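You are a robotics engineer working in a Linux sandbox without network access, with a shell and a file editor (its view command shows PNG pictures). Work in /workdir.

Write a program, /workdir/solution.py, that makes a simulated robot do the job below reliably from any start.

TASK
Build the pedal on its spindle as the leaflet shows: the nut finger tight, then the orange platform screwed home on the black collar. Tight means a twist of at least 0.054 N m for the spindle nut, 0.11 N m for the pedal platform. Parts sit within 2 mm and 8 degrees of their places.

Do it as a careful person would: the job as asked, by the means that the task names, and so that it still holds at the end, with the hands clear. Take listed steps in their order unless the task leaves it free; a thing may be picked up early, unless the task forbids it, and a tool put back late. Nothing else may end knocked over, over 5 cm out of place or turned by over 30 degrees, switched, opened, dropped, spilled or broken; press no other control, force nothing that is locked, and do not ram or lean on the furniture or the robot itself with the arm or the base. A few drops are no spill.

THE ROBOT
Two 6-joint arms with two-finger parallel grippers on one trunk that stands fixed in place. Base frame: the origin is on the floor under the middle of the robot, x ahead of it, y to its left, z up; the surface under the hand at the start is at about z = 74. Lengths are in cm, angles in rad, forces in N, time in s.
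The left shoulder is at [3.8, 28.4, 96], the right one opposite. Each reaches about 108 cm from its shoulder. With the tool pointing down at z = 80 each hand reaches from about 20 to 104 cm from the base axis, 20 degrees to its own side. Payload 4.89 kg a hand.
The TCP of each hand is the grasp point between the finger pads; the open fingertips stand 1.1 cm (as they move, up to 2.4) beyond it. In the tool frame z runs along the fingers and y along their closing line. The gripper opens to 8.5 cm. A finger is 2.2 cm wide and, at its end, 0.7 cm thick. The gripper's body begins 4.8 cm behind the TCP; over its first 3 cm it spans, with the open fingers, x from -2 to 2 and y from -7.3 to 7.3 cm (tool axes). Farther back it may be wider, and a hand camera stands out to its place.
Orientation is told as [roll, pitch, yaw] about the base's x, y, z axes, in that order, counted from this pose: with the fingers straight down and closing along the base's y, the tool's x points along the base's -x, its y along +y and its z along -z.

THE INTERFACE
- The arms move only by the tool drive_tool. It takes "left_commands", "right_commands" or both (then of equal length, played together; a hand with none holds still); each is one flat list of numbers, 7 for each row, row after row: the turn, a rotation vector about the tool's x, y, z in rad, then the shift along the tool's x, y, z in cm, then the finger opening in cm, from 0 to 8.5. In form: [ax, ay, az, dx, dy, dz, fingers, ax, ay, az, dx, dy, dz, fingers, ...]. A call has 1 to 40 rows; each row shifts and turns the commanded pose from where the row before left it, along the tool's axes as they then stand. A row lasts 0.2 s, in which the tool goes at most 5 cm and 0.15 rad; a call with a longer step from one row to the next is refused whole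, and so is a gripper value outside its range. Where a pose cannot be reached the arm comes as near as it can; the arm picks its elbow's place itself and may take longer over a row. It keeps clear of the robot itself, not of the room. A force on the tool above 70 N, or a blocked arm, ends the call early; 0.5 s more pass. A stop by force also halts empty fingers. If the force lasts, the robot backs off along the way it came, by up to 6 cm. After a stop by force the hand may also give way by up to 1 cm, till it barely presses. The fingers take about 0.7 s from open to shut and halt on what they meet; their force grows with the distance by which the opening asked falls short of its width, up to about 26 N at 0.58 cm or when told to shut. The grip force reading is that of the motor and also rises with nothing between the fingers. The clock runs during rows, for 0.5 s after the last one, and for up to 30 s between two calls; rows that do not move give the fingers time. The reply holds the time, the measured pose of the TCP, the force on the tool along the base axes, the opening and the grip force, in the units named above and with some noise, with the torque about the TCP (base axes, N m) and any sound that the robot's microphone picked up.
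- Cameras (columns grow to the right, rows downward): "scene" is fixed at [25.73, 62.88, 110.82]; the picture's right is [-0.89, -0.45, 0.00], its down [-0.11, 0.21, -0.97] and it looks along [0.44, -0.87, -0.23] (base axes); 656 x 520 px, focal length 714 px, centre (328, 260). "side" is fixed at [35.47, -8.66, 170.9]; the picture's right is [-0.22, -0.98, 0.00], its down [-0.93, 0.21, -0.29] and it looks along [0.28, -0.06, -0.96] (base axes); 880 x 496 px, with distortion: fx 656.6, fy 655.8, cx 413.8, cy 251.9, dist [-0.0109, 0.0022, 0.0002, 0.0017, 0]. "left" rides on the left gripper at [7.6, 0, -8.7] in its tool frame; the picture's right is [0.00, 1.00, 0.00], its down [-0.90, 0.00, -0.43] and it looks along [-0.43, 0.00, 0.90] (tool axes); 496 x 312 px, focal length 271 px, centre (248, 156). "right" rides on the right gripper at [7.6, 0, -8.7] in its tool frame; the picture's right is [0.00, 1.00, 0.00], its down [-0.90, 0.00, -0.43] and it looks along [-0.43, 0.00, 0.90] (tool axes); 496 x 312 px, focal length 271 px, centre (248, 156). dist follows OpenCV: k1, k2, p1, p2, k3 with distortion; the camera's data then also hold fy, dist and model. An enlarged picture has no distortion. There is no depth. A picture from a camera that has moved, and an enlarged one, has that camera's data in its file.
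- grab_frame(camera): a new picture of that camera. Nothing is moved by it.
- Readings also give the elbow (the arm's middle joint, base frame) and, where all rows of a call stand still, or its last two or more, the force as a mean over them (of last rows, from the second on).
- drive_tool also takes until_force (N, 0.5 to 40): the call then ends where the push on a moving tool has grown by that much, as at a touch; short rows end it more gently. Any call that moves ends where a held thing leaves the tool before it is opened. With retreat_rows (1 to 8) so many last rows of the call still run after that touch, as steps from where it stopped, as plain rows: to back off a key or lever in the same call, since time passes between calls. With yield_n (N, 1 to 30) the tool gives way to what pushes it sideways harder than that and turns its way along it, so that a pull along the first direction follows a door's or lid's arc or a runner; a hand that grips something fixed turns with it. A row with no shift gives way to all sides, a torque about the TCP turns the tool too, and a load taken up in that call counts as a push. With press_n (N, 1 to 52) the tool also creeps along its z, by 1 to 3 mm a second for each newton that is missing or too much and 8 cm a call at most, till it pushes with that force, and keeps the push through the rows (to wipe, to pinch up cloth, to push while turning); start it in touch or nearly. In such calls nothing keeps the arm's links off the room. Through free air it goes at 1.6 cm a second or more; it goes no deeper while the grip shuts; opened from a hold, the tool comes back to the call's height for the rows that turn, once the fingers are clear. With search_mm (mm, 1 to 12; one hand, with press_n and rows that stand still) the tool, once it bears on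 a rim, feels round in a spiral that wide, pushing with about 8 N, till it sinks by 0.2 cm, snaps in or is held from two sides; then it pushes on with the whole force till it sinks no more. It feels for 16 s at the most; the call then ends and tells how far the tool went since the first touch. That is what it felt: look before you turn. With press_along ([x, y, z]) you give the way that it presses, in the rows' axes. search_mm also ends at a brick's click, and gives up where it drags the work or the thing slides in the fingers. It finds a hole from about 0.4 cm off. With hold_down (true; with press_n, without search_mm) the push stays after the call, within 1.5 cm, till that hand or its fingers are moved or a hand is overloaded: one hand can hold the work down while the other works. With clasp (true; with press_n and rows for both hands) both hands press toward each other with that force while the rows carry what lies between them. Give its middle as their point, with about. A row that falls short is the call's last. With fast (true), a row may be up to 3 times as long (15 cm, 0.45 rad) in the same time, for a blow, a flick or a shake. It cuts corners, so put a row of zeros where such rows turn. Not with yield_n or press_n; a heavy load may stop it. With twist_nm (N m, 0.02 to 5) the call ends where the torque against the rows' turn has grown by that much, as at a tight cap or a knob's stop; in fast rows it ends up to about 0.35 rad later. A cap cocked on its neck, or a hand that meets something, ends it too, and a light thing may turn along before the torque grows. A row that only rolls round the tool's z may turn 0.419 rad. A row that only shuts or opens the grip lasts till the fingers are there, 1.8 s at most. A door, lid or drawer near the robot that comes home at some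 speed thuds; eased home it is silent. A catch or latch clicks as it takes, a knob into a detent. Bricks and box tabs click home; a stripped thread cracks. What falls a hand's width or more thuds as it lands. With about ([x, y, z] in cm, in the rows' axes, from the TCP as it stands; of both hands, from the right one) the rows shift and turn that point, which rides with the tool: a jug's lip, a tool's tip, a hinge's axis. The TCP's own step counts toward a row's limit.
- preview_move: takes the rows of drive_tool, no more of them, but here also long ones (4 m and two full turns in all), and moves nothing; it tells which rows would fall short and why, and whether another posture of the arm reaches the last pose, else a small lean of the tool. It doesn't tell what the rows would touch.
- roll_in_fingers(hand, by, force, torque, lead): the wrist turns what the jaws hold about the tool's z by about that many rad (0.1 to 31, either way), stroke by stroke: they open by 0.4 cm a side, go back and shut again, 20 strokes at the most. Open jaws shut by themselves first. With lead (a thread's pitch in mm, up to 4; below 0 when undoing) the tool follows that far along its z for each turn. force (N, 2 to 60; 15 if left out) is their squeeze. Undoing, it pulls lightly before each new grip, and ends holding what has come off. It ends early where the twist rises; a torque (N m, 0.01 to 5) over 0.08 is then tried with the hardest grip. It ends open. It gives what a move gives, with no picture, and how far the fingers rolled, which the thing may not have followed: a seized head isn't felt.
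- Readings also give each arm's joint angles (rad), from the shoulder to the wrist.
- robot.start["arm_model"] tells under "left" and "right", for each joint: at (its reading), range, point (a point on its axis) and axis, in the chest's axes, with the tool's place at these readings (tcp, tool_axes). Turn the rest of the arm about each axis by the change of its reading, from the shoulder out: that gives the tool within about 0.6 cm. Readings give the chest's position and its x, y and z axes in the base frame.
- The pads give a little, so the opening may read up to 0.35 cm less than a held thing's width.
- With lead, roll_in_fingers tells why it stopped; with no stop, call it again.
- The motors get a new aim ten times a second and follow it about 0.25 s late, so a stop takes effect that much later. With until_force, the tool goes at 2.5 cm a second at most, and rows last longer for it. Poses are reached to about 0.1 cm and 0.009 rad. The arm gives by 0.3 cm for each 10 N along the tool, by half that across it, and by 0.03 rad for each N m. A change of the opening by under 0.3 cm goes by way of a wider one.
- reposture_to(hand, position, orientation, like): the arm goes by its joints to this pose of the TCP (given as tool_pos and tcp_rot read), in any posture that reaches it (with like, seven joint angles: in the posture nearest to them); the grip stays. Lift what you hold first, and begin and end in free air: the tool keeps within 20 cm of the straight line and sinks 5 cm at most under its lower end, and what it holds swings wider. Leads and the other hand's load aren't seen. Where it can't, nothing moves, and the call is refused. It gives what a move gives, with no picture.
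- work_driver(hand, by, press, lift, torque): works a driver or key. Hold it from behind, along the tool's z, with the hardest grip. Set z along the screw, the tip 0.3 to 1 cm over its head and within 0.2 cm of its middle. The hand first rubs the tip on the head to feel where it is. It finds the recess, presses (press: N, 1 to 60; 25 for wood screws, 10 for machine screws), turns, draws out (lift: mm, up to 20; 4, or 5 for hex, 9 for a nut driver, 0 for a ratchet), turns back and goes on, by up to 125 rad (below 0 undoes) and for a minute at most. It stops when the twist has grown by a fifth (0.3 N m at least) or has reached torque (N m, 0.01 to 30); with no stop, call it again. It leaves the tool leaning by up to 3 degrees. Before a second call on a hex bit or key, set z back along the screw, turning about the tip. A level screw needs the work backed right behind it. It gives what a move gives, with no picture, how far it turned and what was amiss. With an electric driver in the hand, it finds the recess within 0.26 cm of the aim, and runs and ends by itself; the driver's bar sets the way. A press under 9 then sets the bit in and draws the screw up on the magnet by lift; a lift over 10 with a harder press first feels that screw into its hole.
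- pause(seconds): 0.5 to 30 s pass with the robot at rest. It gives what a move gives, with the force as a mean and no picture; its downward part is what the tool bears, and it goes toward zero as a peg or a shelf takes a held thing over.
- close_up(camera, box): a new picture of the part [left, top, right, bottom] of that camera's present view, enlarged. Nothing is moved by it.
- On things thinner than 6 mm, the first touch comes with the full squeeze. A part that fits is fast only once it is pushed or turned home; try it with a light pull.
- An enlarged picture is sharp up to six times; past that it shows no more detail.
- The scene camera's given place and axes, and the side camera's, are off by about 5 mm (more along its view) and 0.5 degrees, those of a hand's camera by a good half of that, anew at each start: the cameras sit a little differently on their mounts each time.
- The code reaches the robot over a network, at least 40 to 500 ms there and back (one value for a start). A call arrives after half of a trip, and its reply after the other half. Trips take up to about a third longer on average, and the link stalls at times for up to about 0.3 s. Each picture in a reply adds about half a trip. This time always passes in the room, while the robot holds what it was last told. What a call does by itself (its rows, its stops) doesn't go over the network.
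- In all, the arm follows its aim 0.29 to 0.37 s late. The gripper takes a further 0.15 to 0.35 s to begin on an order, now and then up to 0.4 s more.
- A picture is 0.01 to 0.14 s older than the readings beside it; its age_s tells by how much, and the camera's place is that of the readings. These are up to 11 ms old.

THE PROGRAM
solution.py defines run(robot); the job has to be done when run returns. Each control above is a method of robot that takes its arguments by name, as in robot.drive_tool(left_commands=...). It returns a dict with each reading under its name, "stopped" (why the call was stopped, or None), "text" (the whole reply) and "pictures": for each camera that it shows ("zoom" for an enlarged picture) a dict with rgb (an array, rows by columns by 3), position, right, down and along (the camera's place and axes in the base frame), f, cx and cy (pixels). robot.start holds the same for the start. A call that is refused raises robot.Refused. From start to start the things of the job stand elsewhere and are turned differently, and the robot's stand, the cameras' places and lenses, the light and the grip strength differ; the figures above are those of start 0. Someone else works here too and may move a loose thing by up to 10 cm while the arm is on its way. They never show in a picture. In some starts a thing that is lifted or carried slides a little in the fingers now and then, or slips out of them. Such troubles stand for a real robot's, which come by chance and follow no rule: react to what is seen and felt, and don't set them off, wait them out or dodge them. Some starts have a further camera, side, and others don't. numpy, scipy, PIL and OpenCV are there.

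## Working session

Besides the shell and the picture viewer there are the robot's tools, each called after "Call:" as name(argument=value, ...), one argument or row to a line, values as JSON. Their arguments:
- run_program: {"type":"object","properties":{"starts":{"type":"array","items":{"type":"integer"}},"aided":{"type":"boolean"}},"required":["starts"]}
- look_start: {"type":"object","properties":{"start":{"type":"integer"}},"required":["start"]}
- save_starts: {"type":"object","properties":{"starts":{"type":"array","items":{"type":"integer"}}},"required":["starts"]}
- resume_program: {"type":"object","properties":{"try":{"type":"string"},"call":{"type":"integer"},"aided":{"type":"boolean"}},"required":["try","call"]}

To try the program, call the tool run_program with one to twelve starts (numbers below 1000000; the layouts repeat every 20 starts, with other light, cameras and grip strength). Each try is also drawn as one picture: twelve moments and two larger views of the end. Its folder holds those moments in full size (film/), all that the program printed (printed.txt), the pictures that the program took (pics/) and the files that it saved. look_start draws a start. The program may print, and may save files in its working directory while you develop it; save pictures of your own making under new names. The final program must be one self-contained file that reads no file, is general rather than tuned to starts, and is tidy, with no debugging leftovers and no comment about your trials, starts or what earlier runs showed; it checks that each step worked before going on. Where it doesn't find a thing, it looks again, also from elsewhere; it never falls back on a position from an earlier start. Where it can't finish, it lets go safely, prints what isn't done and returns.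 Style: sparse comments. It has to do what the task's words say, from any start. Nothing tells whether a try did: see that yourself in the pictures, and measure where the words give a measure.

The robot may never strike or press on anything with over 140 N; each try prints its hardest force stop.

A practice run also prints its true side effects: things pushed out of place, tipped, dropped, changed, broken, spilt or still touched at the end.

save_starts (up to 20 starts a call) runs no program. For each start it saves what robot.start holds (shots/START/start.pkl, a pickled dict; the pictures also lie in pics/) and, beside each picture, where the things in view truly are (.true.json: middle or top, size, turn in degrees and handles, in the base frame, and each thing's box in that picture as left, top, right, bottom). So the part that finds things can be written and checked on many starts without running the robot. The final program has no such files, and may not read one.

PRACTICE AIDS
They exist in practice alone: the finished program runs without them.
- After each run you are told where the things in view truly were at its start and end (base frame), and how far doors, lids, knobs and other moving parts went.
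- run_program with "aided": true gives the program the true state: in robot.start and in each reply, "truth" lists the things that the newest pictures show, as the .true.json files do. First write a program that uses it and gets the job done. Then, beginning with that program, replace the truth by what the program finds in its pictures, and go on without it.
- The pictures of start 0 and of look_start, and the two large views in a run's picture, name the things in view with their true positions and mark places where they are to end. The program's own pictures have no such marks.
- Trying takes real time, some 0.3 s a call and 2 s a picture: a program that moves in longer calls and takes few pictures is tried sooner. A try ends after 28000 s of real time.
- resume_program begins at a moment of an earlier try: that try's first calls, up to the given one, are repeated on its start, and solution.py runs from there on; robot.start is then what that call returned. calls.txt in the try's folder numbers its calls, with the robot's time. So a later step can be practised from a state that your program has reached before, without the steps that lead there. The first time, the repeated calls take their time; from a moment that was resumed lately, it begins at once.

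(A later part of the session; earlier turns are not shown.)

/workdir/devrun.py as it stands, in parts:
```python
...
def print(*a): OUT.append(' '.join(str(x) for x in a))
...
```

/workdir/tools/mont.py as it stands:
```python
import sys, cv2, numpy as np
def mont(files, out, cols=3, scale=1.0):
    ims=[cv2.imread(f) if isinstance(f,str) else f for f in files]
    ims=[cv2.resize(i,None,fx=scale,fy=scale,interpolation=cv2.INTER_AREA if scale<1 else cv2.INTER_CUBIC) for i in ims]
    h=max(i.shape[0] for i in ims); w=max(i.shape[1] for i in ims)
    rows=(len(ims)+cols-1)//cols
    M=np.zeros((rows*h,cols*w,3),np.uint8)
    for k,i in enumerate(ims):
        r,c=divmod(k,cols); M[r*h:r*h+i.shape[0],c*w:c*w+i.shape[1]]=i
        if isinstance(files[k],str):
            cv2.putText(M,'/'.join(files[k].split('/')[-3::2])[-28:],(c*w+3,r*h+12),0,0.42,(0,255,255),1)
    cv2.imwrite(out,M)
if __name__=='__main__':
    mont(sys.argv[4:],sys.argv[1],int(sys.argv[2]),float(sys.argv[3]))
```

Call:
run_program(
  starts=[119,212,213,214,215,216,217,218,219,220,221,222],
)

```text
start 119: the program ran to its end; ended at 1125 s after 586 calls; force stops 0; side effects: none; picture: runs/044_start119/film.png
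truly, at the start (base frame, cm): spindle seal middle [58.2, 21.5, 76.2], turned -90.0 degrees; lock collar middle [68.0, 16.5, 76.9], turned -90.0 degrees; pedal bearing middle [58.2, 16.5, 76.2], turned -90.0 degrees; pedal bearing middle [66.7, 20.7, 75.0], turned -93.0 degrees; bearing sleeve middle [63.2, 19.0, 77.1], turned -90.0 degrees; spindle nut middle [61.1, -14.5, 75.1], turned -84.0 degrees; pedal platform middle [67.7, -14.0, 81.0], turned -90.0 degrees; yellow plug middle [52.7, -33.6, 74.6], turned 0.0 degrees; red plug middle [59.1, -33.6, 74.6], turned 0.0 degrees; leaflet middle [87.2, 0.3, 87.3], turned -93.0 degrees; white plug middle [55.9, -40.0, 74.6], turned 0.0 degrees; blue plug middle [62.3, -40.0, 74.6], turned 0.0 degrees
truly, at the end (base frame, cm): spindle seal middle [64.2, 3.0, 80.6], turned -56.0 degrees; lock collar middle [64.2, 3.0, 81.7], turned -4.0 degrees; pedal bearing middle [64.2, 3.0, 82.9], turned -90.0 degrees; pedal bearing middle [64.2, 3.0, 85.6], turned -109.0 degrees; bearing sleeve middle [64.2, 3.0, 84.2], turned -90.0 degrees; spindle nut middle [64.2, 3.0, 86.2], turned 86.0 degrees; pedal platform middle [64.2, 3.0, 86.8], turned 90.0 degrees; yellow plug middle [52.7, -33.6, 74.6], turned 0.0 degrees; red plug middle [59.1, -33.6, 74.6], turned 0.0 degrees; white plug middle [55.9, -40.0, 74.6], turned 0.0 degrees; blue plug middle [62.3, -40.0, 74.6], turned 0.0 degrees
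Trying the nut again: the nut had to be moved first
The nut is tight at 0.10 N m.
The platform is tight at 0.16 N m.

start 212: the program ran to its end; ended at 1270 s after 608 calls; force stops 0; side effects: none; picture: runs/044_start212/film.png
truly, at the start (base frame, cm): spindle seal middle [68.2, 21.5, 76.2], turned -90.0 degrees; lock collar middle [78.0, 16.5, 76.9], turned -90.0 degrees; pedal bearing middle [72.1, 21.8, 75.0], turned -86.0 degrees; pedal bearing middle [76.3, 21.5, 75.0], turned -84.0 degrees; bearing sleeve middle [73.2, 19.0, 77.1], turned -90.0 degrees; spindle nut middle [72.7, -12.9, 75.1], turned -81.0 degrees; pedal platform middle [77.7, -14.0, 81.0], turned -90.0 degrees; yellow plug middle [62.7, -33.6, 74.6], turned 0.0 degrees; red plug middle [69.1, -33.6, 74.6], turned 0.0 degrees; white plug middle [65.9, -40.0, 74.6], turned 0.0 degrees
truly, at the end (base frame, cm): spindle seal middle [74.2, 3.0, 80.6], turned -104.0 degrees; lock collar middle [74.2, 3.0, 81.7], turned 169.0 degrees; pedal bearing middle [74.2, 3.0, 82.9], turned -45.0 degrees; pedal bearing middle [74.2, 3.0, 85.6], turned -78.0 degrees; bearing sleeve middle [74.2, 3.0, 84.3], turned -90.0 degrees; spindle nut middle [74.2, 3.0, 86.2], turned 85.0 degrees; pedal platform middle [74.2, 3.0, 86.8], turned 89.0 degrees; yellow plug middle [62.7, -33.6, 74.6], turned 0.0 degrees; red plug middle [69.1, -33.6, 74.6], turned 0.0 degrees; white plug middle [65.9, -40.0, 74.6], turned 0.0 degrees; blue plug middle [72.3, -40.0, 74.6], turned 0.0 degrees
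Trying the nut again: the nut had to be moved first
The nut is tight at 0.11 N m.
The platform is tight at 0.16 N m.

start 213: the program ran to its end; ended at 1185 s after 705 calls; force stops 0; side effects: none; picture: runs/044_start213/film.png
truly, at the start (base frame, cm): spindle seal middle [58.2, 16.5, 76.2], turned -90.0 degrees; lock collar middle [68.0, 11.5, 76.9], turned -90.0 degrees; pedal bearing middle [58.2, 11.5, 76.2], turned -90.0 degrees; pedal bearing middle [63.9, 17.0, 75.0], turned -85.0 degrees; bearing sleeve middle [63.2, 14.0, 77.1], turned -90.0 degrees; spindle nut middle [59.9, -20.9, 75.1], turned -91.0 degrees; pedal platform middle [67.7, -19.0, 81.0], turned -90.0 degrees; red plug middle [59.1, -38.6, 74.6], turned 0.0 degrees; yellow plug middle [52.7, -38.6, 74.6], turned 0.0 degrees; leaflet middle [85.0, -10.5, 87.3], turned -87.0 degrees; blue plug middle [62.3, -45.0, 74.6], turned 0.0 degrees; white plug middle [55.9, -45.0, 74.6], turned 0.0 degrees
truly, at the end (base frame, cm): spindle seal middle [64.2, -2.0, 80.6], turned -78.0 degrees; lock collar middle [64.2, -2.0, 81.7], turned 177.0 degrees; pedal bearing middle [64.2, -2.0, 82.9], turned -90.0 degrees; pedal bearing middle [64.2, -2.0, 85.6], turned -124.0 degrees; bearing sleeve middle [64.2, -2.0, 84.2], turned -90.0 degrees; spindle nut middle [64.2, -2.0, 86.2], turned 85.0 degrees; pedal platform middle [64.2, -2.0, 86.8], turned 89.0 degrees; yellow plug middle [52.7, -38.6, 74.6], turned 0.0 degrees; red plug middle [59.1, -38.6, 74.6], turned 0.0 degrees; white plug middle [55.9, -45.0, 74.6], turned 0.0 degrees; blue plug middle [62.3, -45.0, 74.6], turned 0.0 degrees
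Trying the collar again: stopped in row 16 (left hand): the held thing left the tool; the commanded pose is now the measured one
Trying the collar again: the collar had to be moved first
Trying the collar again: the collar had to be moved first
Trying the collar again: the collar has been moved
The nut is tight at 0.12 N m.
The platform is tight at 0.16 N m.

start 214: the program ran to its end; ended at 1175 s after 668 calls; force stops 0; side effects: none; picture: runs/044_start214/film.png
truly, at the start (base frame, cm): spindle seal middle [58.2, 16.5, 76.2], turned -90.0 degrees; lock collar middle [68.0, 11.5, 76.9], turned -90.0 degrees; pedal bearing middle [58.2, 11.5, 76.2], turned -90.0 degrees; pedal bearing middle [68.2, 15.2, 75.4], turned -166.0 degrees; bearing sleeve middle [63.2, 14.0, 77.1], turned -90.0 degrees; spindle nut middle [62.4, -20.6, 75.1], turned -108.0 degrees; pedal platform middle [67.7, -19.0, 81.0], turned -90.0 degrees; yellow plug middle [52.7, -38.6, 74.6], turned 0.0 degrees; red plug middle [59.1, -38.6, 74.6], turned 0.0 degrees; white plug middle [55.9, -45.0, 74.6], turned 0.0 degrees; leaflet middle [84.2, -8.3, 87.3], turned -86.0 degrees; blue plug middle [62.3, -45.0, 74.6], turned 0.0 degrees
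truly, at the end (base frame, cm): spindle seal middle [64.2, -2.0, 80.6], turned -85.0 degrees; lock collar middle [64.2, -2.0, 81.7], turned 173.0 degrees; pedal bearing middle [64.2, -2.0, 82.9], turned -93.0 degrees; pedal bearing middle [64.2, -2.0, 85.6], turned 79.0 degrees; bearing sleeve middle [64.2, -2.0, 84.3], turned -93.0 degrees; spindle nut middle [64.2, -2.0, 86.2], turned 85.0 degrees; pedal platform middle [64.2, -2.0, 86.8], turned 90.0 degrees; yellow plug middle [52.7, -38.6, 74.6], turned 0.0 degrees; red plug middle [59.1, -38.6, 74.6], turned 0.0 degrees; white plug middle [55.9, -45.0, 74.6], turned 0.0 degrees; blue plug middle [62.3, -45.0, 74.6], turned 0.0 degrees
Trying the bearing again: stopped in row 40 (left hand): the held thing left the tool; the commanded pose is now the measured one
Trying the nut again: the nut had to be moved first
The nut is tight at 0.11 N m.
The platform is tight at 0.17 N m.

start 215: the program ran to its end; ended at 1152 s after 678 calls; force stops 0; side effects: none; picture: runs/044_start215/film.png
truly, at the start (base frame, cm): spindle seal middle [58.2, 16.5, 76.2], turned -90.0 degrees; lock collar middle [69.5, 15.7, 75.7], turned 60.0 degrees; pedal bearing middle [58.2, 12.7, 75.0], turned -84.0 degrees; pedal bearing middle [68.0, 16.6, 76.2], turned -92.0 degrees; bearing sleeve middle [63.2, 14.0, 77.1], turned -90.0 degrees; spindle nut middle [61.5, -20.9, 75.1], turned -98.0 degrees; pedal platform middle [67.7, -19.0, 81.0], turned -90.0 degrees; red plug middle [59.1, -38.6, 74.6], turned 0.0 degrees; yellow plug middle [52.7, -38.6, 74.6], turned 0.0 degrees; leaflet middle [85.6, -8.0, 87.3], turned -91.0 degrees; blue plug middle [62.3, -45.0, 74.6], turned 0.0 degrees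; white plug middle [55.9, -45.0, 74.6], turned 0.0 degrees
truly, at the end (base frame, cm): spindle seal middle [64.2, -2.0, 80.6], turned 178.0 degrees; lock collar middle [64.2, -2.0, 81.7], turned -84.0 degrees; pedal bearing middle [64.2, -2.0, 82.9], turned -16.0 degrees; pedal bearing middle [64.2, -2.0, 85.6], turned -91.0 degrees; bearing sleeve middle [64.2, -2.0, 84.3], turned -110.0 degrees; spindle nut middle [64.2, -2.0, 86.2], turned 86.0 degrees; pedal platform middle [64.2, -2.0, 86.8], turned 90.0 degrees; yellow plug middle [52.7, -38.6, 74.6], turned 0.0 degrees; red plug middle [59.1, -38.6, 74.6], turned 0.0 degrees; white plug middle [55.9, -45.0, 74.6], turned 0.0 degrees; blue plug middle [62.3, -45.0, 74.6], turned 0.0 degrees
Trying the collar again: the collar had to be moved first
Trying the collar again: the collar had to be moved first
Trying the nut again: the nut had to be moved first
The nut is tight at 0.10 N m.
The platform is tight at 0.17 N m.

start 216: the program ran to its end; ended at 1035 s after 601 calls; force stops 0; side effects: none; picture: runs/044_start216/film.png
truly, at the start (base frame, cm): spindle seal middle [58.2, 16.5, 76.2], turned -90.0 degrees; lock collar middle [68.0, 11.5, 76.9], turned -90.0 degrees; pedal bearing middle [58.2, 11.5, 76.2], turned -90.0 degrees; pedal bearing middle [67.2, 15.7, 75.0], turned -85.0 degrees; bearing sleeve middle [63.2, 14.0, 77.1], turned -90.0 degrees; spindle nut middle [63.6, -19.5, 75.1], turned -90.0 degrees; pedal platform middle [67.7, -19.0, 81.0], turned -90.0 degrees; red plug middle [59.1, -38.6, 74.6], turned 0.0 degrees; yellow plug middle [52.7, -38.6, 74.6], turned 0.0 degrees; leaflet middle [85.3, -2.6, 87.3], turned -84.0 degrees; blue plug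 middle [62.3, -45.0, 74.6], turned 0.0 degrees; white plug middle [55.9, -45.0, 74.6], turned 0.0 degrees
truly, at the end (base frame, cm): spindle seal middle [64.2, -2.0, 80.6], turned -87.0 degrees; lock collar middle [64.2, -2.0, 81.7], turned -2.0 degrees; pedal bearing middle [64.2, -2.0, 82.9], turned -92.0 degrees; pedal bearing middle [64.2, -2.0, 85.6], turned -123.0 degrees; bearing sleeve middle [64.2, -2.0, 84.2], turned -92.0 degrees; spindle nut middle [64.2, -2.0, 86.2], turned 86.0 degrees; pedal platform middle [64.2, -2.0, 86.8], turned 90.0 degrees; yellow plug middle [52.7, -38.6, 74.6], turned 0.0 degrees; red plug middle [59.1, -38.6, 74.6], turned 0.0 degrees; white plug middle [55.9, -45.0, 74.6], turned 0.0 degrees; blue plug middle [62.3, -45.0, 74.6], turned 0.0 degrees
Trying the nut again: the nut had to be moved first
The nut is tight at 0.10 N m.
The platform is tight at 0.17 N m.

start 217: the program ran to its end; ended at 1205 s after 656 calls; force stops 0; side effects: none; picture: runs/044_start217/film.png
truly, at the start (base frame, cm): spindle seal middle [63.2, 26.5, 76.2], turned -90.0 degrees; lock collar middle [73.0, 21.5, 76.9], turned -90.0 degrees; pedal bearing middle [63.2, 23.0, 75.0], turned -104.0 degrees; pedal bearing middle [71.5, 25.3, 75.0], turned -94.0 degrees; bearing sleeve middle [68.2, 24.0, 77.1], turned -90.0 degrees; spindle nut middle [66.3, -6.6, 75.1], turned -68.0 degrees; pedal platform middle [72.7, -9.0, 81.0], turned -90.0 degrees; yellow plug middle [57.7, -28.6, 74.6], turned 0.0 degrees; red plug middle [64.1, -28.6, 74.6], turned 0.0 degrees; leaflet middle [88.2, 3.0, 87.3], turned -88.0 degrees; white plug middle [60.9, -35.0, 74.6], turned 0.0 degrees
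truly, at the end (base frame, cm): spindle seal middle [69.2, 8.0, 80.6], turned -105.0 degrees; lock collar middle [69.2, 8.0, 81.7], turned 176.0 degrees; pedal bearing middle [69.2, 8.0, 82.9], turned -77.0 degrees; pedal bearing middle [69.2, 8.0, 85.6], turned -123.0 degrees; bearing sleeve middle [69.2, 8.0, 84.2], turned -88.0 degrees; spindle nut middle [69.2, 8.0, 86.2], turned 87.0 degrees; pedal platform middle [69.2, 8.0, 86.8], turned 90.0 degrees; yellow plug middle [57.7, -28.6, 74.6], turned 0.0 degrees; red plug middle [64.1, -28.6, 74.6], turned 0.0 degrees; white plug middle [60.9, -35.0, 74.6], turned 0.0 degrees; blue plug middle [67.3, -35.0, 74.6], turned 0.0 degrees
Trying the bearing again: the bearing has been moved
Trying the nut again: the nut had to be moved first
The nut is tight at 0.10 N m.
The platform is tight at 0.16 N m.

start 218: the program ran to its end; ended at 1324 s after 700 calls; force stops 0; side effects: none; picture: runs/044_start218/film.png
truly, at the start (base frame, cm): spindle seal middle [58.2, 16.5, 76.2], turned -90.0 degrees; lock collar middle [68.0, 11.5, 76.9], turned -90.0 degrees; pedal bearing middle [58.4, 12.9, 75.0], turned -87.0 degrees; pedal bearing middle [67.1, 16.0, 75.5], turned -65.0 degrees; bearing sleeve middle [63.2, 14.0, 77.1], turned -90.0 degrees; spindle nut middle [64.1, -14.9, 75.1], turned -86.0 degrees; pedal platform middle [67.7, -19.0, 81.0], turned -90.0 degrees; yellow plug middle [52.7, -38.6, 74.6], turned 0.0 degrees; red plug middle [59.1, -38.6, 74.6], turned 0.0 degrees
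truly, at the end (base frame, cm): spindle seal middle [64.2, -2.0, 80.6], turned -103.0 degrees; lock collar middle [64.2, -2.0, 81.7], turned 164.0 degrees; pedal bearing middle [64.2, -2.0, 82.9], turned -163.0 degrees; pedal bearing middle [64.2, -2.0, 85.6], turned -97.0 degrees; bearing sleeve middle [64.2, -2.0, 84.2], turned -97.0 degrees; pedal platform middle [64.2, -2.0, 86.8], turned 90.0 degrees; yellow plug middle [52.7, -38.6, 74.6], turned 0.0 degrees; red plug middle [59.1, -38.6, 74.6], turned 0.0 degrees; white plug middle [55.9, -45.0, 74.6], turned 0.0 degrees; blue plug middle [62.3, -45.0, 74.6], turned 0.0 degrees
Trying the bearing again: the bearing had to be moved first
Trying the bearing again: the bearing has been moved
Trying the nut again: the nut had to be moved first
The nut is tight at 0.11 N m.
The platform is tight at 0.18 N m.

start 219: the program ran to its end; ended at 1293 s after 658 calls; force stops 0; side effects: none; picture: runs/044_start219/film.png
truly, at the start (base frame, cm): spindle seal middle [58.2, 21.5, 76.2], turned -90.0 degrees; lock collar middle [68.0, 16.5, 76.9], turned -90.0 degrees; pedal bearing middle [58.2, 16.5, 76.2], turned -90.0 degrees; pedal bearing middle [66.7, 20.7, 75.0], turned -93.0 degrees; bearing sleeve middle [63.2, 19.0, 77.1], turned -90.0 degrees; spindle nut middle [61.1, -14.5, 75.1], turned -84.0 degrees; pedal platform middle [67.7, -14.0, 81.0], turned -90.0 degrees; leaflet middle [87.2, 0.3, 87.3], turned -93.0 degrees; red plug middle [59.1, -33.6, 74.6], turned 0.0 degrees; yellow plug middle [52.7, -33.6, 74.6], turned 0.0 degrees; blue plug middle [62.3, -40.0, 74.6], turned 0.0 degrees; white plug middle [55.9, -40.0, 74.6], turned 0.0 degrees
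truly, at the end (base frame, cm): spindle seal middle [64.2, 3.0, 80.6], turned -100.0 degrees; lock collar middle [64.2, 3.0, 81.7], turned 173.0 degrees; pedal bearing middle [64.2, 3.0, 82.9], turned -155.0 degrees; pedal bearing middle [64.2, 3.0, 85.6], turned -143.0 degrees; bearing sleeve middle [64.2, 3.0, 84.3], turned -145.0 degrees; spindle nut middle [64.2, 3.0, 86.2], turned 85.0 degrees; pedal platform middle [64.2, 3.0, 86.8], turned -90.0 degrees; yellow plug middle [52.7, -33.6, 74.6], turned 0.0 degrees; red plug middle [59.1, -33.6, 74.6], turned 0.0 degrees; white plug middle [55.9, -40.0, 74.6], turned 0.0 degrees; blue plug middle [62.3, -40.0, 74.6], turned 0.0 degrees
Trying the nut again: the nut had to be moved first
The nut is tight at 0.10 N m.
The platform is tight at 0.17 N m.

start 220: the program ran to its end; ended at 1119 s after 554 calls; force stops 0; side effects: none; picture: runs/044_start220/film.png
truly, at the start (base frame, cm): spindle seal middle [63.2, 6.5, 76.2], turned -90.0 degrees; lock collar middle [72.9, 1.5, 76.9], turned -95.0 degrees; pedal bearing middle [66.9, 1.0, 75.0], turned -82.0 degrees; pedal bearing middle [73.0, 5.1, 75.0], turned -80.0 degrees; bearing sleeve middle [68.2, 4.0, 77.1], turned -90.0 degrees; spindle nut middle [64.7, -29.1, 75.1], turned -90.0 degrees; pedal platform middle [72.7, -29.0, 81.0], turned -90.0 degrees
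truly, at the end (base frame, cm): spindle seal middle [69.2, -12.0, 80.6], turned -93.0 degrees; lock collar middle [69.2, -12.0, 81.7], turned 174.0 degrees; pedal bearing middle [69.2, -12.0, 82.9], turned -114.0 degrees; pedal bearing middle [69.2, -12.0, 85.6], turned 9.0 degrees; bearing sleeve middle [69.2, -12.0, 84.3], turned -90.0 degrees; spindle nut middle [69.2, -12.0, 86.2], turned 85.0 degrees; pedal platform middle [69.2, -12.0, 86.8], turned 90.0 degrees; yellow plug middle [57.7, -48.6, 74.6], turned 0.0 degrees; red plug middle [64.1, -48.6, 74.6], turned 0.0 degrees; white plug middle [60.9, -55.0, 74.6], turned 0.0 degrees; blue plug middle [67.3, -55.0, 74.6], turned 0.0 degrees
The nut is tight at 0.10 N m.
The platform is tight at 0.17 N m.

start 221: the program ran to its end; ended at 1281 s after 647 calls; force stops 0; side effects: none; picture: runs/044_start221/film.png
truly, at the start (base frame, cm): spindle seal middle [58.2, 16.5, 76.2], turned -90.0 degrees; lock collar middle [68.0, 11.5, 76.9], turned -91.0 degrees; pedal bearing middle [59.5, 12.1, 75.0], turned -84.0 degrees; pedal bearing middle [66.9, 15.8, 75.0], turned -85.0 degrees; bearing sleeve middle [63.2, 14.0, 77.1], turned -90.0 degrees; spindle nut middle [60.6, -20.1, 75.1], turned -69.0 degrees; pedal platform middle [67.7, -19.0, 81.0], turned -90.0 degrees; yellow plug middle [52.7, -38.6, 74.6], turned 0.0 degrees; red plug middle [59.1, -38.6, 74.6], turned 0.0 degrees
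truly, at the end (base frame, cm): spindle seal middle [64.2, -2.0, 80.6], turned -89.0 degrees; lock collar middle [64.2, -2.0, 81.7], turned -1.0 degrees; pedal bearing middle [64.2, -2.0, 82.9], turned -62.0 degrees; pedal bearing middle [64.2, -2.0, 85.6], turned -53.0 degrees; bearing sleeve middle [64.2, -2.0, 84.3], turned -42.0 degrees; spindle nut middle [64.2, -2.0, 86.2], turned 89.0 degrees; pedal platform middle [64.2, -2.0, 86.8], turned -90.0 degrees; yellow plug middle [52.7, -38.6, 74.6], turned 0.0 degrees; red plug middle [59.1, -38.6, 74.6], turned 0.0 degrees; white plug middle [55.9, -45.0, 74.6], turned 0.0 degrees; blue plug middle [62.3, -45.0, 74.6], turned 0.0 degrees
Trying the bearing again: stopped in row 8 (left hand): the held thing left the tool; the commanded pose is now the measured one
Trying the bearing again: the bearing had to be moved first
Trying the nut again: the nut had to be moved first
The nut is tight at 0.09 N m.
The platform is tight at 0.17 N m.

start 222: the program ran to its end; ended at 1084 s after 628 calls; force stops 0; side effects: none; picture: runs/044_start222/film.png
truly, at the start (base frame, cm): spindle seal middle [58.2, 6.5, 76.2], turned -90.0 degrees; lock collar middle [68.0, 1.5, 76.9], turned -90.0 degrees; pedal bearing middle [59.4, 2.3, 75.0], turned -90.0 degrees; pedal bearing middle [68.0, 6.5, 76.2], turned -87.0 degrees; bearing sleeve middle [63.2, 4.0, 77.1], turned -90.0 degrees; spindle nut middle [60.6, -25.6, 75.1], turned -66.0 degrees; pedal platform middle [67.7, -29.0, 81.0], turned -90.0 degrees; yellow plug middle [52.7, -48.6, 74.6], turned 0.0 degrees; red plug middle [59.1, -48.6, 74.6], turned 0.0 degrees; leaflet middle [88.5, -19.7, 87.3], turned -90.0 degrees
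truly, at the end (base frame, cm): spindle seal middle [64.2, -12.0, 80.6], turned -101.0 degrees; lock collar middle [64.2, -12.0, 81.7], turned -170.0 degrees; pedal bearing middle [64.2, -12.0, 82.9], turned -117.0 degrees; pedal bearing middle [64.2, -12.0, 85.6], turned -71.0 degrees; bearing sleeve middle [64.2, -12.0, 84.3], turned -72.0 degrees; spindle nut middle [64.2, -12.0, 86.2], turned 88.0 degrees; pedal platform middle [64.2, -12.0, 86.8], turned -90.0 degrees; yellow plug middle [52.7, -48.6, 74.6], turned 0.0 degrees; red plug middle [59.1, -48.6, 74.6], turned 0.0 degrees; white plug middle [55.9, -55.0, 74.6], turned 0.0 degrees; blue plug middle [62.3, -55.0, 74.6], turned 0.0 degrees
Trying the nut again: the nut had to be moved first
The nut is tight at 0.10 N m.
The platform is tight at 0.17 N m.
```

```bash
cd /workdir && cmp solution.py runs/044_start218/solution.py && echo same; python - <<'E'
import sys,glob; sys.path.insert(0,'tools')
from mont import mont
P=sorted(glob.glob('runs/044_start218/pics/*.png'))
N=[int(p.split('/')[-1][:3]) for p in P]
print(N[-22:])
k=[i for i in range(1,len(N)) if N[i]-N[i-1]>55][0]
mont([P[k-1],P[k],P[k+1],P[-4],P[-2],P[-1]],'/tmp/e.png',3,.9)
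E
grep -c "left the tool" runs/04[34]_start*/printed.txt | grep -v ":0"; grep -l "missed" runs/04[34]_start*/printed.txt; grep -l "Not done" runs/04[34]_start*/printed.txt
```

```text
same
[403, 408, 410, 412, 416, 443, 445, 532, 534, 539, 541, 543, 548, 550, 552, 555, 573, 575, 735, 737, 749, 751]
runs/043_start206/printed.txt:1
runs/044_start213/printed.txt:1
runs/044_start214/printed.txt:1
runs/044_start221/printed.txt:1
runs/043_start200/printed.txt
```

View /tmp/e.png

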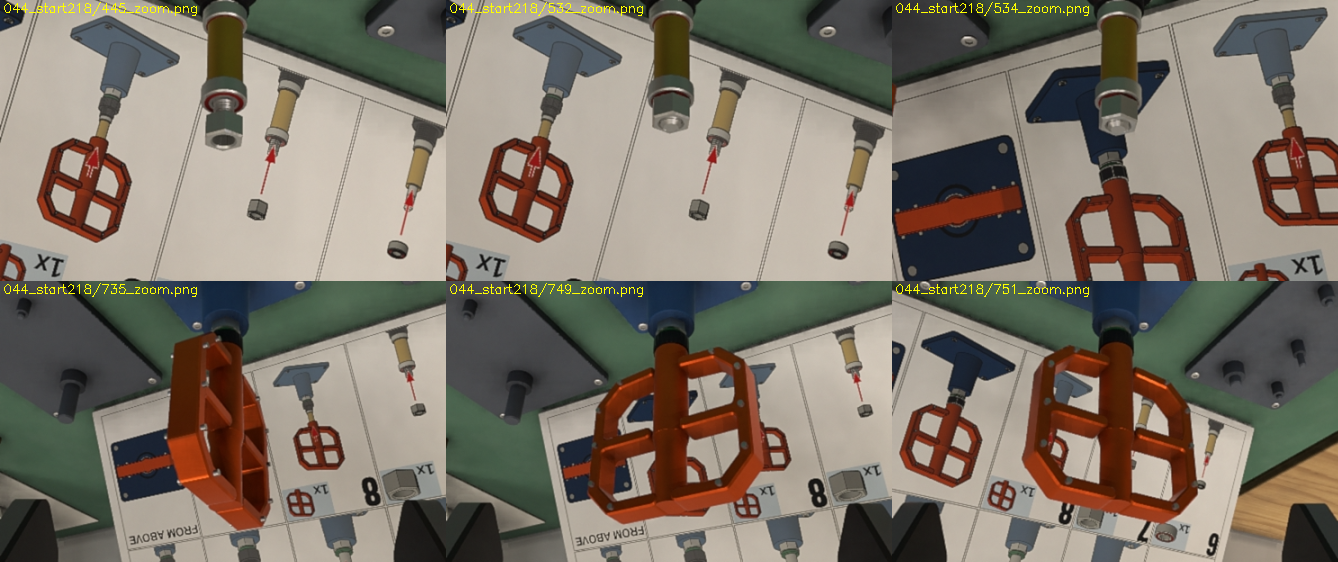

